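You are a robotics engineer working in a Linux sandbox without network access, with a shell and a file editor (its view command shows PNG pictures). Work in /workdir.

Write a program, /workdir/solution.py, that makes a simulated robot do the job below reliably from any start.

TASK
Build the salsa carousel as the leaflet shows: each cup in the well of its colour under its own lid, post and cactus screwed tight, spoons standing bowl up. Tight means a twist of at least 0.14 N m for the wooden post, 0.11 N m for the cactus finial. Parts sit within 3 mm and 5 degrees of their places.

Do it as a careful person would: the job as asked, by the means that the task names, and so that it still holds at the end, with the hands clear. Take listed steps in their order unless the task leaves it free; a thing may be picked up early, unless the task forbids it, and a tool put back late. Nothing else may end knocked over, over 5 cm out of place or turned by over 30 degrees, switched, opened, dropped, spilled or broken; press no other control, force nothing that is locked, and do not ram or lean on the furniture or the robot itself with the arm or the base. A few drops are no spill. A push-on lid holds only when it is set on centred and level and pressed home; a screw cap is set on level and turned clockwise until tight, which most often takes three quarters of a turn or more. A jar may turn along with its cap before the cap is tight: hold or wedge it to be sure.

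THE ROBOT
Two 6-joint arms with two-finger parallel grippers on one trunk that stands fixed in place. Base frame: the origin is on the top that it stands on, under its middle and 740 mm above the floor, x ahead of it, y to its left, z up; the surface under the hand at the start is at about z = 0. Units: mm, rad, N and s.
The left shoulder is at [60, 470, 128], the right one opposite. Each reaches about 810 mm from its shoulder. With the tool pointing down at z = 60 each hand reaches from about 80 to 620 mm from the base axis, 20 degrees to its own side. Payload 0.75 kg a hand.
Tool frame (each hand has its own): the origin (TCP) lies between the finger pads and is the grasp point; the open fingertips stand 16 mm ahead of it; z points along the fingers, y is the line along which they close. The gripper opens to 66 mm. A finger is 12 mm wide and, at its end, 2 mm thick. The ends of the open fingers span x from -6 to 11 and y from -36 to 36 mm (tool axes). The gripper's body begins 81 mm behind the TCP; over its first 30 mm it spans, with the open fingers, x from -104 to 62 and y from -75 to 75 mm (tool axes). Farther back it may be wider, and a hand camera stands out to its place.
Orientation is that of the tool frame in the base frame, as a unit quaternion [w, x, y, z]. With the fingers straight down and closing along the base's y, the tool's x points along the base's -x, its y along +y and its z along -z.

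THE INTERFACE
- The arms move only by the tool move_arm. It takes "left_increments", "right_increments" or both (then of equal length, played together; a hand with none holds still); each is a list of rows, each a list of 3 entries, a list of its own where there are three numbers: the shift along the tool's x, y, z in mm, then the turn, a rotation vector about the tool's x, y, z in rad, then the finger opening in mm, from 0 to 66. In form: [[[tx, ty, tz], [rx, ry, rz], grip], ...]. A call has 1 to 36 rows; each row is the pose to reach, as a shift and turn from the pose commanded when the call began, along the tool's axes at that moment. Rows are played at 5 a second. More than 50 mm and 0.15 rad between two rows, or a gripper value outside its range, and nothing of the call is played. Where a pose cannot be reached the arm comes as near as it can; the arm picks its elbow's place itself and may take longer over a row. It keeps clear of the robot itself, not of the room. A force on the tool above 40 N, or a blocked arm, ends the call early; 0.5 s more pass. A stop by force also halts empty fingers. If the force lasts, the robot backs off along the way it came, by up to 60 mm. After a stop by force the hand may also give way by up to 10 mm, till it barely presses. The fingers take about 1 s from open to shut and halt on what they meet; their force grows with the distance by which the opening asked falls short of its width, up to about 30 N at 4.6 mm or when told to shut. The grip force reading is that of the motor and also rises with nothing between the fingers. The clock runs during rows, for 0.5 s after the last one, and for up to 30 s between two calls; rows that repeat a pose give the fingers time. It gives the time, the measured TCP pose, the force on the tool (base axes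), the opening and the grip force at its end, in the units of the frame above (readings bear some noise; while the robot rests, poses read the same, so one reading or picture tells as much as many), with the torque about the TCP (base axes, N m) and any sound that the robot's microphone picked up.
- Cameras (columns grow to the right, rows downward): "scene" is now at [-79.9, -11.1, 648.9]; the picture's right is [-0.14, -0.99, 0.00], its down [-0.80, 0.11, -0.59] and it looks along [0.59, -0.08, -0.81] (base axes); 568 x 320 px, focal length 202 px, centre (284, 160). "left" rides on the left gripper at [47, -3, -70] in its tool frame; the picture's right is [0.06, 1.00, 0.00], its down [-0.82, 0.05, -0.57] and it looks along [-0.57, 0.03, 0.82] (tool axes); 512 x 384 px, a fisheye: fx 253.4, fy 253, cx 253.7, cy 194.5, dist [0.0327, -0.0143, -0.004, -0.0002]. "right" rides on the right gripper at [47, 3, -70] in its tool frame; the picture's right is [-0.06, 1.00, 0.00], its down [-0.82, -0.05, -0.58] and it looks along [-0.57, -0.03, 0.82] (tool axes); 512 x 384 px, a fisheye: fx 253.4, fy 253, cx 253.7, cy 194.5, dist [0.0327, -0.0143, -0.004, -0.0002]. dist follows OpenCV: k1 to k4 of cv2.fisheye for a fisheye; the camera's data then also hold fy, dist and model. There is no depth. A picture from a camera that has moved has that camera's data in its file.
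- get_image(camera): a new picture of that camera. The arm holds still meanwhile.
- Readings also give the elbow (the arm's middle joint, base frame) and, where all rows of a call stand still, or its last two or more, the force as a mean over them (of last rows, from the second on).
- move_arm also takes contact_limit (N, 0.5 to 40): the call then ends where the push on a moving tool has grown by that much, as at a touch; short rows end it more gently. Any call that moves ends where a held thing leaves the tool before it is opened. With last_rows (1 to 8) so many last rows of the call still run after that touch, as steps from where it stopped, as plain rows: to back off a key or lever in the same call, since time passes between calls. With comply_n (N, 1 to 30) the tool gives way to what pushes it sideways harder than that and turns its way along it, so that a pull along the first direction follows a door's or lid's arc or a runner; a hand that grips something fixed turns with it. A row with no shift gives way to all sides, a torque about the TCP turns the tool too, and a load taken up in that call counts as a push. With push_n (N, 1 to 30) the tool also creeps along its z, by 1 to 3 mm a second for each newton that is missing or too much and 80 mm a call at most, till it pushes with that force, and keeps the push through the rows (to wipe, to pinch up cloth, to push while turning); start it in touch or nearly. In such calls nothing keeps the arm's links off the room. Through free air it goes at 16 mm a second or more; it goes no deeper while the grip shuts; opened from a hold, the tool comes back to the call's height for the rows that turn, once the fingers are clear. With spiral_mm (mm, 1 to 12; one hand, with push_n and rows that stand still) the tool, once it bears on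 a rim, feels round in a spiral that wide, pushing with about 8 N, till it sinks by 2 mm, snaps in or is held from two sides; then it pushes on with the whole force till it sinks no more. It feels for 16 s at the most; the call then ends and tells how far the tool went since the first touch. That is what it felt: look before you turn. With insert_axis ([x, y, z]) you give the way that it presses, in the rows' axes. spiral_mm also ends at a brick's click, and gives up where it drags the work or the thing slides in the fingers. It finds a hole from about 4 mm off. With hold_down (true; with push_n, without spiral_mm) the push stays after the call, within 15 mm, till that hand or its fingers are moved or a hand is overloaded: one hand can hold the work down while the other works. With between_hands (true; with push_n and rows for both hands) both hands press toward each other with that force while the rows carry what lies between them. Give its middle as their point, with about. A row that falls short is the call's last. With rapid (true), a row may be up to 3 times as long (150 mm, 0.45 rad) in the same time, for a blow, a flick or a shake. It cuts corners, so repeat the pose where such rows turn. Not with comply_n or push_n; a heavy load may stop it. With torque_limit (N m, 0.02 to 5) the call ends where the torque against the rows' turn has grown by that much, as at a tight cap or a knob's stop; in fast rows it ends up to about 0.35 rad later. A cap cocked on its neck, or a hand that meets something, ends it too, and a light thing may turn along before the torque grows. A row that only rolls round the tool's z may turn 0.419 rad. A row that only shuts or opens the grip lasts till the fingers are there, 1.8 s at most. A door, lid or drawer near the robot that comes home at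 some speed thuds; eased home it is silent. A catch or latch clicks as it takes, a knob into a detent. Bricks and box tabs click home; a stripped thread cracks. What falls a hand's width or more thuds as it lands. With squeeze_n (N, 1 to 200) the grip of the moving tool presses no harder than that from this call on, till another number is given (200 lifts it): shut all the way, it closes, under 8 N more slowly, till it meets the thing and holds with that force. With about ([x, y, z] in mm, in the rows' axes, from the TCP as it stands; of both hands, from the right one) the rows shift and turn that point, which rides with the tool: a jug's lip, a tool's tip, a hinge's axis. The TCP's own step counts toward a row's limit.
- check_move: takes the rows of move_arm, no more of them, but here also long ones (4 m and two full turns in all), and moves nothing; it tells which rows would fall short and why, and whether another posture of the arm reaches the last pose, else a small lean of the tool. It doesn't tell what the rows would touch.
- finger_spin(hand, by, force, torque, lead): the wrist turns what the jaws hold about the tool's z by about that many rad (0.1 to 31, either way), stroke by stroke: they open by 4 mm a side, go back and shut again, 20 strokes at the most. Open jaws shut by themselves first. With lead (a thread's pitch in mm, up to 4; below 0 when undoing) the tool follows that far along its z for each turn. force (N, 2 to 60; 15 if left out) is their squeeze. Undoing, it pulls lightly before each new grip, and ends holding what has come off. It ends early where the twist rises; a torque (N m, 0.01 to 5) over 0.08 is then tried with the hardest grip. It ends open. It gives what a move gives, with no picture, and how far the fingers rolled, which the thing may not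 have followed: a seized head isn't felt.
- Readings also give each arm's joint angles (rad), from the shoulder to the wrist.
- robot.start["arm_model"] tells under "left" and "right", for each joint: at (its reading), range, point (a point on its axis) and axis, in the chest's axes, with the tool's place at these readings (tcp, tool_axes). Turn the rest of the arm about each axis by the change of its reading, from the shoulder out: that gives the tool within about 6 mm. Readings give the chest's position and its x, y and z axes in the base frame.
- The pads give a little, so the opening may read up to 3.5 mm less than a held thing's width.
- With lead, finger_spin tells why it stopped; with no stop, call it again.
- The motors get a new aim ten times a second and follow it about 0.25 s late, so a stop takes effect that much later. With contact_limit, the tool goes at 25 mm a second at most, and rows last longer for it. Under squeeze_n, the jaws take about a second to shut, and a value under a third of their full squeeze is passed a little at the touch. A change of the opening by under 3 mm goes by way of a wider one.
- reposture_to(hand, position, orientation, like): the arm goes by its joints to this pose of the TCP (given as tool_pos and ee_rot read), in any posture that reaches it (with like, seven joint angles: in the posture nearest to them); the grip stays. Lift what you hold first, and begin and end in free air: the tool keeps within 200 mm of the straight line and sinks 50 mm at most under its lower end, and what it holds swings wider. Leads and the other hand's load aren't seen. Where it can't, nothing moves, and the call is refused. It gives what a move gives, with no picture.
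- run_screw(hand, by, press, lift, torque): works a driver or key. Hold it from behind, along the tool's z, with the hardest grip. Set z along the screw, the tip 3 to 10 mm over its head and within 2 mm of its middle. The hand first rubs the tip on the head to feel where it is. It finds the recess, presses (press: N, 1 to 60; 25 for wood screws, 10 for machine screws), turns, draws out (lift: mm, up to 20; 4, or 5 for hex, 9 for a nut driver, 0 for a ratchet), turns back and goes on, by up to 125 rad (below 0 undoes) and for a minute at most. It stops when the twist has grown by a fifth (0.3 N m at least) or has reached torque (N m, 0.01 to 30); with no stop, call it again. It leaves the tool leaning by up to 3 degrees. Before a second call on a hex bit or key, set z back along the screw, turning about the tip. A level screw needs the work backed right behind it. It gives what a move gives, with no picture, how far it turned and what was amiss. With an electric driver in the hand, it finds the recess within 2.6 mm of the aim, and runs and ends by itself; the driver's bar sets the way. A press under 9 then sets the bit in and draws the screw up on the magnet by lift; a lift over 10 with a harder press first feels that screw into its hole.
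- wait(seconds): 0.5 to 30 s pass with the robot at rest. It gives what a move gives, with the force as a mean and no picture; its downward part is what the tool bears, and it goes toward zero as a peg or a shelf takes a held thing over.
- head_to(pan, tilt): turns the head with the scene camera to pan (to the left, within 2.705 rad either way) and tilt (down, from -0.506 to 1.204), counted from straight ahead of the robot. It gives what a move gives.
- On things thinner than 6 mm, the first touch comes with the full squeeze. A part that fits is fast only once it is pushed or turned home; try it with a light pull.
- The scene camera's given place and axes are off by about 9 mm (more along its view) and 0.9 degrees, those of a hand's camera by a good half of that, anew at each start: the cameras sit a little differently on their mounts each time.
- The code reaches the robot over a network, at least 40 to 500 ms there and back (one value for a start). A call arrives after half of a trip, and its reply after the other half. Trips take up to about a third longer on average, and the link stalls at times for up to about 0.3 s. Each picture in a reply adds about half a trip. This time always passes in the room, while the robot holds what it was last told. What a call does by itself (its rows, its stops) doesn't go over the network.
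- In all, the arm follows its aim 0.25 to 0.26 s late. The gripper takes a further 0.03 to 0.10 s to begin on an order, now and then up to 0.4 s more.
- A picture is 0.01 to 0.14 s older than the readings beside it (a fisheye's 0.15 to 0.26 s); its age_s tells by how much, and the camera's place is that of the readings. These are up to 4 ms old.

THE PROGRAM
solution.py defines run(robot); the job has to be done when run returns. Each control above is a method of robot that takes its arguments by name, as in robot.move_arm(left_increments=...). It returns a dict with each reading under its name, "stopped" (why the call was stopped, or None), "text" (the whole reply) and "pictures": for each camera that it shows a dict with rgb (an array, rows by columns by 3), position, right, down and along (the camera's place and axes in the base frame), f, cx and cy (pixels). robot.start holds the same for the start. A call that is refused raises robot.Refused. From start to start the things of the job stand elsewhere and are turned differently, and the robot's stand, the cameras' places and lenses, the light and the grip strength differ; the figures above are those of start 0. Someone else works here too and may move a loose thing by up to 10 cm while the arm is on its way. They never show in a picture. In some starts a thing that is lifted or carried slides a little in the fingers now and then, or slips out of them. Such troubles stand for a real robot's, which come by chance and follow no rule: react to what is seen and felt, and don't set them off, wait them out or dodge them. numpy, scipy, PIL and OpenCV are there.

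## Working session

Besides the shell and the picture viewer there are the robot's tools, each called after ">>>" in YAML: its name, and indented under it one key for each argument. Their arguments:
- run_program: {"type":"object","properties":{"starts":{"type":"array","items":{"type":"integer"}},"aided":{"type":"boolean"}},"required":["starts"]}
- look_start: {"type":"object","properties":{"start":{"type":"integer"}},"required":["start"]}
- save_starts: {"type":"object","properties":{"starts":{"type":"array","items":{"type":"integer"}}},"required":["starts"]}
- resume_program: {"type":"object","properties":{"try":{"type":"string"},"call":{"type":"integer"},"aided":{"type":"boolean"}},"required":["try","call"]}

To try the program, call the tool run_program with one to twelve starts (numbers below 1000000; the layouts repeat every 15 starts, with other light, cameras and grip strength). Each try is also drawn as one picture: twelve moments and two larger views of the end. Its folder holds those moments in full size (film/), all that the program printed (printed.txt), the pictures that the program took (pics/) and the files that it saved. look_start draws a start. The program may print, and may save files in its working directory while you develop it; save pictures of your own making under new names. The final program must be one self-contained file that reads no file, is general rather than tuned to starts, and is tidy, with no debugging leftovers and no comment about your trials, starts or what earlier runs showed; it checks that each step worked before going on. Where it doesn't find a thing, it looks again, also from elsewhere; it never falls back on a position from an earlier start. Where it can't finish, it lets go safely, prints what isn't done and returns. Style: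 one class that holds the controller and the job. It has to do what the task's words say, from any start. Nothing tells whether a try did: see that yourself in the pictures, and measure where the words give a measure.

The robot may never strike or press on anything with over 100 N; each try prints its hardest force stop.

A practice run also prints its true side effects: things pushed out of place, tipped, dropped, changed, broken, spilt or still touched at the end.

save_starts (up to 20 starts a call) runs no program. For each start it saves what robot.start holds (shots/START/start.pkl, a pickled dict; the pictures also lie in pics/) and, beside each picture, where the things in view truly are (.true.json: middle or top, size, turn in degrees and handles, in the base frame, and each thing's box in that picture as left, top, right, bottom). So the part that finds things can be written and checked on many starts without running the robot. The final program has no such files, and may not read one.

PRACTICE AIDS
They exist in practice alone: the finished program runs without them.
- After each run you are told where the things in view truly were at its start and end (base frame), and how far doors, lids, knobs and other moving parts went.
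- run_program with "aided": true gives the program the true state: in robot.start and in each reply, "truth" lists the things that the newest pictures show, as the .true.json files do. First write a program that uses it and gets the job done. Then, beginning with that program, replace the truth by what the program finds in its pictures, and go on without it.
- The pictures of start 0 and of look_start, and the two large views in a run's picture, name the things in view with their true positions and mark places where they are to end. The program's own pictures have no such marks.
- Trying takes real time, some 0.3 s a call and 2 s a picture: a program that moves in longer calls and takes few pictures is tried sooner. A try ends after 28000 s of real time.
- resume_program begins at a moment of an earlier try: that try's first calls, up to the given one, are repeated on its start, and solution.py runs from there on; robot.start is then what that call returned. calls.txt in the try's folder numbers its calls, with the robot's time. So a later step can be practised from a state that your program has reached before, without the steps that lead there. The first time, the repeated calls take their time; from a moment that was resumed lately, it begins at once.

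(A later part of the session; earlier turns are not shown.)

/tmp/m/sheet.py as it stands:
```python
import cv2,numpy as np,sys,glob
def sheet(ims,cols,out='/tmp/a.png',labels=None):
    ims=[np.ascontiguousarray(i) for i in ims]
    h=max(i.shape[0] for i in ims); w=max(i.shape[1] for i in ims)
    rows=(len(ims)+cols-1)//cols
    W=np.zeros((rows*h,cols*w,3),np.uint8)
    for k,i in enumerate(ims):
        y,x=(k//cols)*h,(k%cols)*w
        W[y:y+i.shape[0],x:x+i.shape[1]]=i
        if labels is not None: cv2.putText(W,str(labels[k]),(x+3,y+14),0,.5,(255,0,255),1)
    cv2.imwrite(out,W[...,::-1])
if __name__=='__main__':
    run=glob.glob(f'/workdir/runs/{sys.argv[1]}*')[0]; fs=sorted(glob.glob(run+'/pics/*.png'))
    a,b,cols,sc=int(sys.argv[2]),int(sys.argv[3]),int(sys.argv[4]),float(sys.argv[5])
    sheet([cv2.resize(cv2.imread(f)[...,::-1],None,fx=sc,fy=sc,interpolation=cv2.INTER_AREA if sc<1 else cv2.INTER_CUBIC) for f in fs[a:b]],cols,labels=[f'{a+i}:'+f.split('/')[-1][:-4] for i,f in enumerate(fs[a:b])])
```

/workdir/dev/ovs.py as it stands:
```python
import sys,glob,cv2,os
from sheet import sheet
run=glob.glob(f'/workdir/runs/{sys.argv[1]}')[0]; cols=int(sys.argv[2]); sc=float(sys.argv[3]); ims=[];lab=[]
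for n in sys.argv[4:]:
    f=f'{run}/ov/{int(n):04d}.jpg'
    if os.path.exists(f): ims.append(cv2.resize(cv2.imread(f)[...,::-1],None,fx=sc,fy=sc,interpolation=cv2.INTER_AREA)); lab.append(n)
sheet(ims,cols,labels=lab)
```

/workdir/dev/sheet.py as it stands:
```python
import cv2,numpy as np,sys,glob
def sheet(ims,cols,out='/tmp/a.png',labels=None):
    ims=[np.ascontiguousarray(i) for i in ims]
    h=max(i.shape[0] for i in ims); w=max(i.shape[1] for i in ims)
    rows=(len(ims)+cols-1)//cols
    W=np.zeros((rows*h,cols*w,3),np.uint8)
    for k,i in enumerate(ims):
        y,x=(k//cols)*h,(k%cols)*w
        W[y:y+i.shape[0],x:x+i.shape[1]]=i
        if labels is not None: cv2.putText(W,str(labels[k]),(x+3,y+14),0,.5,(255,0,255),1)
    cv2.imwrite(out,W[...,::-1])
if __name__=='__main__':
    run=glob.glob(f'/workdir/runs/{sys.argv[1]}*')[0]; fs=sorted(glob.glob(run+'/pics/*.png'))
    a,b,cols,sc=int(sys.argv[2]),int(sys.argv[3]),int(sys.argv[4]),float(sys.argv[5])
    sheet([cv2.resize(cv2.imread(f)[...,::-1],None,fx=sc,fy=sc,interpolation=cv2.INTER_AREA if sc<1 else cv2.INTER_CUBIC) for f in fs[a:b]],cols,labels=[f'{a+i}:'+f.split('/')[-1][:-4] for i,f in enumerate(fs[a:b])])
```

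```bash
cd /workdir/runs; grep -H SETBACK 016_*/dev.txt | cut -c1-260; cat > /workdir/dev/w.sh <<'EOF'
#!/bin/bash
# w.sh RUN FROM TO [noplay]
awk -F'[][]' -v a=$2 -v b=$3 '$2>=a && $2<=b' /workdir/runs/$1/dev.txt | { [ -n "$4" ] && grep -v "  play" || cat; } | sed -E 's/ yaws.*//; s/ Tz.*//' | cut -c1-${W:-200}
EOF
chmod +x /workdir/dev/w.sh; n=$(grep -n "fourth spoon" 016_start73/dev.txt | grep PLAN | head -1 | cut -d: -f1); tail -n +$n 016_start73/dev.txt | grep -v "  play" | sed -E 's/(yellow|red|blue|green) (lid|cup):[0-9.\/!]+ //g; s/ yaws.*//' | cut -c1-200 | head -50
```

```text
016_start39/dev.txt:[585] SETBACK RuntimeError('a pose is beyond the right arm') joints_for < slide < withdraw < tighten < advance < logged
016_start60/dev.txt:[139] SETBACK RuntimeError('the left arm was stopped: stopped in row 9 (left hand): the held thing left the tool; the commanded pose is now the measured one') play < play < slide < pick < fit < advance
016_start60/dev.txt:[141] SETBACK in recover a pose is beyond the left arm joints_for < slide < withdraw < recover < recover
016_start60/dev.txt:[172] SETBACK RuntimeError('the green cup does not show where it was') reach_for < pick < fit < advance < logged
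016_start60/dev.txt:[446] SETBACK RuntimeError('the fingers did not close on the cactus') close_on < pick < set_aside < set_aside < fit < advance
016_start60/dev.txt:[450] SETBACK RuntimeError('the cactus does not show where it was') reach_for < pick < set_aside < set_aside < fit < advance
016_start73/dev.txt:[810] SETBACK RuntimeError('the fourth spoon cannot be found') tour < advance < logged
016_start73/dev.txt:[867] SETBACK RuntimeError('the fourth spoon cannot be found') tour < advance < logged
016_start73/dev.txt:[926] SETBACK RuntimeError('the fourth spoon cannot be found') tour < advance < logged
016_start73/dev.txt:[985] SETBACK RuntimeError('the fourth spoon cannot be found') tour < advance < logged
016_start73/dev.txt:[1044] SETBACK RuntimeError('the fourth spoon cannot be found') tour < advance < logged
[717] PLAN fourth spoon ('left', 6.3, 36) cpu 2.5
[720] look left ['fourth spoon'] True rack:1.00/1.5/0.7 fourth spoon:1.00/1.4/0.1 FAIL: 
[722] look left ['fourth spoon'] True rack:1.00/1.3/0.5 fourth spoon:1.00/1.5/0.6 FAIL: 
[724] look left ['fourth spoon'] True fourth spoon:0.96/1.2/0.9 rack:0.98/1.6/0.5 FAIL: 
[727] look left ['fourth spoon'] True fourth spoon:0.96/2.2/0.4 rack:0.99/1.8/0.5 FAIL: 
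[729] look left ['fourth spoon', 'turntable'] True fourth spoon:0.98/0.9/1.6 turntable:0.75/1.3/0.4 first spoon:0.87/0.8/0.1 post:0.55/0.5/0.1 FAIL:collar  turntable err [1.2 4.3 0.1] tilt 0/0.1
[731] look left ['fourth spoon'] True fourth spoon:0.97/0.2/2.4 turntable:0.73/0.5/0.4 first spoon:0.87/0.6/0.1 post:0.52/0.7/0.1 FAIL:collar 
[738] LOWERED fourth spoon [ 0.6 -1.9 -1.4] 0.4
[742] look left ['fourth spoon'] True turntable:0.79/1.1/0.7 fourth spoon:0.96/2.2/1.3 first spoon:0.86/0.5/0.1 FAIL:collar 
[742] SITS fourth spoon True [-0.2 -1.5 -0.4] 1.4
[742] SETTLE fourth spoon [-0.2 -1.5 -0.4] 1.4
[742] CHECKPOINT left 0 t 1900.8 cpu 359 wall 2522
[742] INSPECT
[744] look left ['fourth spoon'] False first spoon:0.94/0.5/0.4 post:0.53/0.2/0.1 collar:0.56/0.1/0.1 FAIL: 
[746] look left ['fourth spoon'] False turntable:0.74/0.8/0.6 third spoon:1.00/0.5/0.3 first spoon:0.85/0.4/0.4 cactus:0.74/0.8/1.6 post:0.97/0.5/1.4 collar:0.64/0.7/0.2 FAIL: 
[748] look left ['fourth spoon'] False turntable:0.74/1.2/0.7 first spoon:0.97/0.3/0.2 cactus:0.81/0.4/0.6 collar:0.53/0.6/0.2 FAIL:post 
[750] look left ['fourth spoon'] False turntable:0.77/0.9/0.7 third spoon:1.00/0.4/0.3 cactus:0.89/0.6/0.2 post:0.56/0.4/0.4 collar:0.67/0.6/0.2 FAIL: 
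[750] LOSE fourth spoon
[750] SITS blue lid True [-0.1  0.3 -0.3] 0.4
[750] SITS green lid True [-0.5 -0.6  0. ] 0.8
[750] SITS red lid True [ 1.2  0.  -0.1] 0.3
[750] SITS third spoon True [ 0.5  0.4 -0.1] 0.1
[752] look left ['second spoon'] True turntable:0.70/0.6/0.9 second spoon:0.89/0.5/0.5 third spoon:0.84/0.3/0.3 cactus:0.75/0.5/0.7 post:0.61/0.2/0.1 collar:0.60/0.2/0.1 FAIL: 
[752] SITS second spoon True [-0.2  0.5 -0.4] 0.1
[752] SITS yellow lid True [ 0.   0.6 -0.1] 0.2
[754] look left ['first spoon'] True first spoon:0.83/0.3/0.2 post:0.78/0.6/0.7 collar:0.64/0.4/0.3 FAIL: 
[754] SITS first spoon True [ 0.2  0.4 -0.5] 0.0
[756] search left fourth spoon False [ 67.1 183.6  32.1] 1.0
[759] search scene fourth spoon False [ 67.1 183.6  32.1] 1.0
[761] search scene fourth spoon False [ 67.1 183.6  32.1] 1.0
[763] search scene fourth spoon False [ 67.1 183.6  32.1] 1.0
[765] search scene fourth spoon False [ 67.1 183.6  32.1] 1.0
[767] search scene fourth spoon False [ 67.1 183.6  32.1] 1.0
[769] search left fourth spoon False [ 67.1 183.6  32.1] 1.0
[771] search left fourth spoon False [ 67.1 183.6  32.1] 1.0
[773] search left fourth spoon False [ 67.1 183.6  32.1] 1.0
[775] search left fourth spoon False [ 67.1 183.6  32.1] 1.0
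[778] search right fourth spoon False [ 67.1 183.6  32.1] 1.0
[781] search left fourth spoon False [ 67.1 183.6  32.1] 1.0
[784] search right fourth spoon False [ 67.1 183.6  32.1] 1.0
[787] search left fourth spoon False [ 67.1 183.6  32.1] 1.0
[789] search left fourth spoon False [ 67.1 183.6  32.1] 1.0
[791] search left fourth spoon False [ 67.1 183.6  32.1] 1.0
[794] search right fourth spoon False [ 67.1 183.6  32.1] 1.0
[796] search right fourth spoon False [ 67.1 183.6  32.1] 1.0
[799] search left fourth spoon False [ 67.1 183.6  32.1] 1.0
[802] search right fourth spoon False [ 67.1 183.6  32.1] 1.0
[804] search right fourth spoon False [ 67.1 183.6  32.1] 1.0
[806] search right fourth spoon False [ 67.1 183.6  32.1] 1.0
[808] search right fourth spoon False [ 67.1 183.6  32.1] 1.0
```

```bash
cd /workdir/dev; python3 ovs.py 016_start73 2 0.9 744 746 748 750; ./w.sh 016_start73 727 742 | grep play; ./w.sh 016_start39 572 590 | tail -12;  ./w.sh 016_start60 130 145 | cut -c1-160
```

```text
[728]   play l 28 at [ 63.8 189.7 149.3] miss [-1.1  0.6  5.9 -1.1 -0.4  0.4] w 10.0 F [-0.7 -1.8  2.9]
[730]   play l 7 at [ 65.9 186.6 132.5] miss [-0.  -1.3  0.  -0.2  0.4 -0.4] w 10.0 F [-1.8  0.4  2.8]
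[732]   play l 5 at [ 66.  185.8 123.7] miss [-0.8 -0.4  0.  -0.2 -0.   0.1] w 10.0 F [ 1.   5.1 -3. ]
[733]   play l 10 at [ 68.3 187.1 124.4] miss [ 1.5  0.9  0.8  0.2 -0.2  0.3] w 10.0 F [ 0.  -1.   3.6]
[734]   play l 12 at [ 65.3 186.6 123.4] miss [-1.4  0.4 -0.3 -0.1  0.2 -0.5] w 10.0 F [-1.1  0.6  3.8]
[735]   play l 12 at [ 67.8 186.  124.4] miss [ 1.1 -0.2  0.7  0.   0.   0.3] w 10.0 F [-0.2  0.3  3.8]
[736]   play l 6 at [ 66.5 185.3 115.3] miss [-0.2 -0.9  0.9 -0.2 -0.2  0.3] w 10.0 F [ 0.2 -0.4  4.7]
[737]   play l 6 at [ 67.1 185.7 105.3] miss [ 0.3 -0.5  0.9 -0.1 -0.3  0.2] w 10.0 F [ 0.3 -0.8  4.7]
[738]   play l 6 at [ 67.  184.6  95.2] miss [ 0.2 -1.6  0.6 -0.3 -0.3 -0. ] w 10.0 F [-1.7 -1.4  7.1]
[739]   play l 2 at [ 66.8 184.3  95. ] miss [-0.1 -0.3 -0.2 -0.1  0.2  0. ] w 10.0 F [-0.8  2.7  5.6]
[740]   play l 0 at [ 67.5 184.5  94. ] miss [ 0.6  0.2 -1.  -0.2 -0.1  0.2] w 20.7 F [-1.4 -0.4  4.4]
[741]   play l 9 at [ 50.4 213.6 145. ] miss [-1.4  0.   0.8  0.1 -0.1 -0.4] w 20.7 F [ 0.4 -2.2 -6.2]
[582]   play r 2 at [298.5  -8.4 173.9] miss [-0.1  0.  -0.1  0.   0.   0. ] w 14.7 F [3.2 6.2 3.4]
[583]   play r 0 at [298.3  -8.2 174. ] miss [-0.2  0.2  0.1  0.1  0.1  0.5] w 62.2 F [-0.3  0.8 -0.4]
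[584] look right ['cactus', 'turntable'] True turntable:0.64/0.4/0.1 cactus:0.62/2.4/0.7 post:0.67/1.2/1.2 yellow lid:1.00/0.9/0.2 red lid:1.00/0.6/0.1 blue lid:0.59/0.2/0.0 green cup:0.76/0.1/0.2 gre
[584] SETTLE cactus [ 0.  -0.  -1.4] 0.0
[585]   play r 0 at [298.4  -8.1 173.9] miss [-0.2 -0.3  0.1  0.   0.   0. ] w 62.2 F [0.2 1.  0.4]
[585] SETBACK RuntimeError('a pose is beyond the right arm') joints_for < slide < withdraw < tighten < advance < logged
[585] PLAN first spoon ('right', 6.0, 36) cpu 1.8
[586]   play r 24 at [ 374.3 -398.4  120.3] miss [ 0.6  1.5 -1.   1.4 -0.  -0.1] w 31.5 F [ 0.  -1.1  4.5]
[587] look right ['first spoon'] True rack:0.99/1.5/0.6 first spoon:0.96/1.6/0.5 second spoon:0.97/0.3/0.2 third spoon:1.00/0.5/0.6 fourth spoon:0.93/0.4/0.4 FAIL: 
[588]   play r 5 at [ 392.5 -386.3   92.3] miss [0.9 3.5 0.9 0.5 0.  0.6] w 31.5 F [-6.5 -2.4  0.3]
[589] look right ['first spoon'] True rack:0.99/1.5/0.5 first spoon:0.99/1.8/0.3 second spoon:1.00/0.4/0.2 third spoon:1.00/0.3/0.2 fourth spoon:1.00/0.1/0.2 FAIL: 
[590]   play r 10 at [ 404.2 -381.    73.6] miss [ 0.3  1.8  2.2  0.3 -0.5  0.5] w 31.5 F [-4.1 -0.9  2.5]
[130]   play r 24 at [ 329.  -470.6  253.7] miss [-1.  -0.7  3.7  1.1 -0.6  0.2] w 66.2 F [7.  0.4 4.9]
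[131]   play l 23 at [435.5  36.4 109.5] miss [-2.  -6.3  1.5  0.5 -0.6  0.2] w 65.9 F [-11.4  16.4  -4.1]
[132] look left ['yellow cup'] True rack:0.99/2.3/0.3 fourth spoon:1.00/0.3/0.2 third spoon:0.98/1.2/0.5 yellow cup:1.00/0.5/0.4 cactus:0.84/0.4/0.2 FAIL:foot  
[133]   play l 5 at [436.6  45.7  69.6] miss [-1.   2.9 -2.5  0.1 -0.1 -0. ] w 65.9 F [ 14.3 -17.5   0.5]
[134] look left ['yellow cup'] True rack:0.96/0.8/0.3 yellow cup:0.95/0.4/0.5 cactus:0.84/0.5/0.5 FAIL:foot  yellow cup err [11.9 -3.3  0. ] tilt 0/0.0
[135]   play l 9 at [436.4  43.   47.9] miss [-1.1  0.4 -0.1  0.1  0.3  0.1] w 65.9 F [-2.8  3.5  1.9]
[136]   play l 10 at [437.7  41.7  48.6] miss [ 0.2 -1.   0.6 -0.2 -0.  -0.4] w 65.9 F [ 2.6 -2.8  3.3]
[137] look left ['yellow cup'] True rack:0.97/0.3/0.1 yellow cup:0.91/0.3/0.6 cactus:0.95/0.3/0.2 FAIL:foot  yellow cup err [11.8 -3.4  0. ] tilt 0/0.0
[138]   play l 0 at [437.7  42.   48.2] miss [-0.   0.2 -0.3  0.   0.  -0. ] w 54.1 F [-4.5  4.9  2.8]
[139] TEXT move_arm stopped in row 9 (left hand): the held thing left the tool; the commanded pose is now the measured one ['stopped in row 9 (left hand): the h
[139] SETBACK RuntimeError('the left arm was stopped: stopped in row 9 (left hand): the held thing left the tool; the commanded pose is now the measured one') p
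[140]   play l 0 at [439.7  41.5  81.5] miss [0. 0. 0. 0. 0. 0.] w 0.0 F [-3.3  4.  -1.2]
[140] LOSE yellow cup
[141]   play l 0 at [439.8  41.6  81.2] miss [ 0.1  0.  -0.3  0.1 -0.1 -0. ] w 65.4 F [ 4.2 -5.1  1.7]
[141] SETBACK in recover a pose is beyond the left arm joints_for < slide < withdraw < recover < recover
[142]   play l 14 at [406.4  88.  162.1] miss [-1.9  1.  -1.9  0.   0.4 -0. ] w 65.4 F [ 7.  -8.2  0.4]
[143] look left ['yellow cup'] True turntable:0.93/0.7/0.2 fourth spoon:0.97/0.8/0.4 post:0.92/0.9/0.2 yellow cup:0.88/7.3/1.0 blue cup:0.78/1.0/0.4 collar:0.89
[143] INSPECT
[144]   play l 19 at [328.4 473.2 253.6] miss [-1.6  2.9  3.6 -1.  -0.9 -0. ] w 65.4 F [ 6.3 -0.6  3.5]
[145]   play r 23 at [242.7 -19.6 207. ] miss [-4.4 -0.2  1.9 -0.  -0.7 -0.1] w 66.2 F [ -4.7 -13.5  -5.8]
```

View /tmp/a.png

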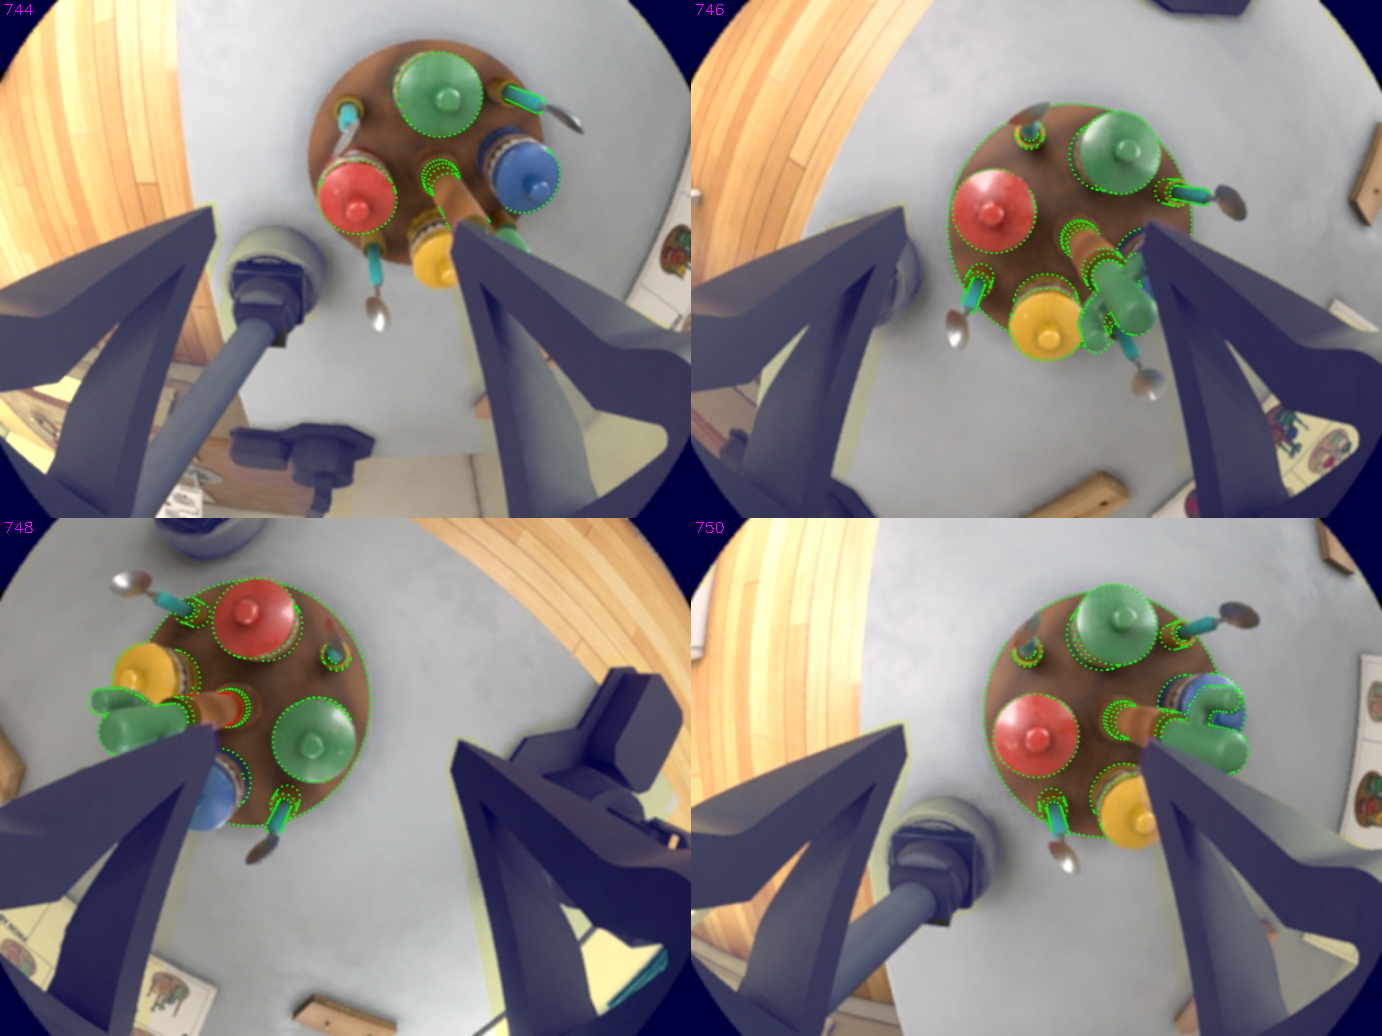

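```bash
cd /workdir/dev; W=220 ./w.sh 016_start60 432 500 | sed -E 's/(yellow|red|blue|green) (lid|cup):[0-9.\/!]+ //g' | head -90
```

```text
[432]   play l 3 at [277.7  39.  114.7] miss [ 0.1 -0.1 -0.1  0.1  0.   2.9] w 22.7 F [-0.9  0.   0.1]
[433]   play l 3 at [277.7  39.  114.7] miss [ 0.1 -0.1 -0.1  0.1  0.   3.1] w 22.7 F [-3.7  5.7  0.3]
[433] STROKE 180 True
[434]   play l 2 at [277.7  39.  114.7] miss [ 0.   0.  -0.   0.   0.   0.1] w 22.7 F [-3.2  9.6  0.3]
[435]   play l 0 at [277.6  39.3 115.6] miss [-0.   0.3  0.8  0.1  0.1  0.9] w 62.1 F [-4.3  8.  -2.4]
[436] look left ['post', 'turntable'] False turntable:0.70/0.3/0.3 collar:0.61/0.4/0.3 
[436] SETTLE post [0.1 0.  1.4] 0.0
[437]   play l 0 at [277.8  39.1 116.1] miss [ 0.2 -0.2  0.5 -0.  -0.   0. ] w 62.1 F [-2.4  5.4 -2.2]
[438]   play l 9 at [328.5  44.1 131.6] miss [ 0.9 -0.3 -4.4  0.1  0.3  0.2] w 62.1 F [-7.2 12.  -2.5]
[438] CHECKPOINT left 5 t 1104.5 cpu 218 wall 1427
[438] PLAN cactus ('left', 11.8, 90) cpu 0.3
[438] MAKE ROOM cactus
[438] ASIDE cactus
[438] PLAN cactus ('left', 8.5, 90) cpu 0.1
[438] PLAN cactus None cpu 0.1
[438] PLAN cactus None cpu 0.1
[438] PLAN cactus None cpu 0.1
[438] PLAN cactus None cpu 0.1
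[438] PLAN cactus None cpu 0.1
[438] PLAN cactus None cpu 0.1
[438] PLAN cactus None cpu 0.1
[438] PLAN cactus None cpu 0.1
[438] PLAN cactus ('left', 9.3, 90) cpu 0.5
[439]   play l 19 at [382.9 179.9  82.7] miss [-3.4  2.   4.  -0.4 -0.   0.2] w 65.9 F [ 0.4 -0.9  3.3]
[440] look left ['cactus'] True cactus:0.83/0.5/0.5 FAIL:foot 
[441]   play l 6 at [385.5 179.4  41. ] miss [-1.2 -0.8 -1.8  0.  -0.1 -0. ] w 65.9 F [ 0.9 -1.7  3.3]
[442] look left ['cactus'] True cactus:0.78/0.5/0.5 FAIL:foot 
[443]   play l 10 at [385.3 182.2  17.8] miss [-1.6  0.5 -1.   0.   0.2 -0. ] w 65.9 F [ 1.1 -1.   3.8]
[444]   play l 10 at [387.5 181.3  17.9] miss [ 0.6 -0.5 -1.   0.  -0.1 -0.2] w 65.9 F [ 1.3 -0.3  3.6]
[445] look left ['cactus'] True cactus:0.72/0.4/0.7 FAIL:foot 
[446]   play l 0 at [387.9 183.2  16.2] miss [ 0.6  2.1 -1.5  0.1  0.3  0. ] w 10.6 F [-0.6  0.7  3.4]
[446] SETBACK RuntimeError('the fingers did not close on the cactus') close_on < pick < set_aside < set_aside < fit < advance
[447]   play l 0 at [384.8 181.1  16.1] miss [-3.1 -2.1 -0.  -0.   0.2  0.1] w 56.5 F [-3.5  1.4  4.9]
[448]   play l 9 at [387.7 178.6  78.8] miss [ 3.   1.4  2.8 -0.2 -0.2  0. ] w 56.6 F [ 0.9 -0.3 -5.9]
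[448] PLAN cactus ('left', 13.1, 90) cpu 0.2
[448] MAKE ROOM cactus
[448] ASIDE cactus
[448] PLAN cactus ('left', 9.7, 90) cpu 0.1
[448] PLAN cactus None cpu 0.1
[448] PLAN cactus None cpu 0.1
[448] PLAN cactus None cpu 0.1
[448] PLAN cactus None cpu 0.1
[448] PLAN cactus None cpu 0.1
[448] PLAN cactus None cpu 0.1
[448] PLAN cactus None cpu 0.2
[448] PLAN cactus None cpu 0.2
[448] PLAN cactus ('left', 10.6, 90) cpu 0.5
[449]   play l 1 at [386.9 179.2  78.7] miss [ 0.5  1.1  0.   0.2 -0.1 -0. ] w 65.8 F [ 9.2 -8.  -1.2]
[450] look left ['cactus'] True cactus:0.80/20.9/22.3!1110 FAIL:foot 
[450] SETBACK RuntimeError('the cactus does not show where it was') reach_for < pick < set_aside < set_aside < fit < advance
[450] PLAN cactus ('left', 13.2, 90) cpu 0.4
[450] MAKE ROOM cactus
[450] ASIDE cactus
[450] PLAN cactus ('left', 11.5, 90) cpu 0.2
[450] PLAN cactus None cpu 0.2
[450] PLAN cactus None cpu 0.2
[450] PLAN cactus None cpu 0.2
[450] PLAN cactus None cpu 0.2
[450] PLAN cactus None cpu 0.2
[450] PLAN cactus None cpu 0.2
[450] PLAN cactus None cpu 0.2
[450] PLAN cactus None cpu 0.2
[450] PLAN cactus ('left', 12.5, 90) cpu 0.8
[451]   play l 5 at [377.7 182.2  80.1] miss [-0.5 -2.1  1.1 -0.1 -0.  -0. ] w 65.8 F [ 8.2 -7.1 -1.9]
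[452] look left ['cactus'] True cactus:0.79/0.2/1.0 FAIL:foot 
[453]   play l 5 at [378.2 186.3  42.8] miss [ 0.8  0.2 -0.2  0.1 -0.2 -0. ] w 65.8 F [ 1.  -0.9  4.4]
[454] look left ['cactus'] True cactus:0.79/0.1/1.3 FAIL:foot 
[455]   play l 10 at [376.1 187.   18.7] miss [-1.1 -0.4 -0.3 -0.1  0.5 -0.2] w 65.8 F [ 1.6 -0.2  3.7]
[456]   play l 10 at [377.8 187.2  19.1] miss [ 0.6 -0.2  0.  -0.2 -0.4 -0. ] w 65.8 F [ 2.3 -0.3  3.7]
[457] look left ['cactus'] True cactus:0.77/0.2/0.2 FAIL:foot 
[458]   play l 0 at [377.4 187.4  18. ] miss [-0.1  0.2 -0.8  0.2  0.   0.1] w 46.2 F [ 1.9 -1.   5.5]
[459]   play l 8 at [376.1 187.1  47.8] miss [-1.4 -0.3 -0.2 -0.4  0.2 -0.1] w 46.2 F [ 1.  -2.1 -6.6]
[460] look left ['cactus'] True cactus:0.80/0.4/0.5 FAIL:foot 
[462]   play l 42 at [141.7 -59.1  41.3] miss [ 5.9 -6.  -0.9  0.7 -1.   0.2] w 46.1 F [  0.8 -18.1  -1.5]
[463] look left ['cactus'] True cactus:0.82/0.4/0.5 FAIL:foot 
[464]   play l 5 at [137.7 -52.5  31.9] miss [ 2.   0.7 -0.5 -0.4 -0.3  0.1] w 46.1 F [  0.8 -11.3  -3.3]
[465] look left ['cactus'] True cactus:0.82/0.1/0.0 FAIL:foot 
[466]   play l 5 at [135.6 -54.6  26.5] miss [-0.1 -1.4  3.1 -0.2 -0.2  0. ] w 46.1 F [0.  6.8 1.5]
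[467]   play l 9 at [134.1 -51.6  21.1] miss [-1.6  1.5 -2.3  0.2  0.5  0.2] w 46.1 F [-0.5  2.7  2. ]
[468]   play l 13 at [136.  -53.3  24. ] miss [ 0.3 -0.1  0.6  0.  -0.2 -0.2] w 46.1 F [ 0.2 -1.6  4.4]
[469]   play l 4 at [136.  -53.1  19.6] miss [ 0.3  0.1  1.2  0.1 -0.2  0.1] w 46.1 F [-0.4 -0.8  4.7]
[469] LOWERED cactus [ 0.4  0.1 -0.8] 0.1
[470]   play l 2 at [136.  -53.1  19.4] miss [-0.   0.  -0.2  0.   0.   0. ] w 46.1 F [-1.   3.6  2.3]
[471]   play l 0 at [136.4 -52.5  18.3] miss [ 0.4  0.5 -1.2  0.2  0.   0.1] w 57.1 F [-0.7  7.3  0.7]
[472]   play l 9 at [136.8 -53.4  78.4] miss [ 0.7 -0.8  0.2 -0.2  0.   0.1] w 57.1 F [ 0.4 -1.5 -5.5]
[473] look left ['cactus'] True turntable:0.83/0.8/0.5 cactus:0.82/1.0/1.7 FAIL:foot 
[473] PLAN cactus ('right', 9.7, 75) cpu 1.3
[473] MAKE ROOM cactus
[475]   play l 35 at [312.  470.2 247.3] miss [-17.9   0.1  -2.6  -1.4  -0.4  -0.2] w 57.1 F [ 5.5 -0.4  4.1]
[476]   play r 29 at [118.3 -36.5  85.8] miss [-8.9 -0.5  8.   0.9 -1.7  0.5] w 65.8 F [0.3 1.8 4.2]
```

```bash
cd /workdir/dev; ls; wc -l p*.py; ls ../runs | tail -20
```

```text
_e.py
bak
base0.py
bench.py
bsum.py
build.py
calib.py
det1.py
devwrap.py
dv.py
e2.py
e3.py
e4.py
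ed.py
eng.py
fing.py
fing2.py
fing3.py
fit2.py
fit3.py
fit4.py
fit_tt.py
geo.py
kin.py
layouts.pkl
layouts_old.pkl
lib.py
mk_layouts.py
mock.py
mock2.py
models0.py
mot.py
mot2.py
old
old_p3_kin.py
ovs.py
p0_geom.py
p1_shapes.py
p2_vision.py
p3_kin.py
p4_parts.py
p5_est.py
p6_move.py
p7_job.py
replay.py
s1.py
s2.py
s3.py
shape.py
sheet.py
t_cactus.py
t_cups.py
t_fing.py
t_fr.py
t_fr2.py
t_one.py
t_play.py
t_replay.py
t_search.py
t_survey.py
t_tau.py
t_yaw.py
undist.py
w.sh
    85 p0_geom.py
   116 p1_shapes.py
   326 p2_vision.py
   171 p3_kin.py
    99 p4_parts.py
   325 p5_est.py
   197 p6_move.py
   610 p7_job.py
  1929 total
010_start19
010_start20
011_start19
012_start19
013_start0
013_start13
013_start4
013_start5
014_start30
014_start34
014_start35
014_start43
015_start36
015_start37
015_start45
015_start58
016_start38
016_start39
016_start60
016_start73
```

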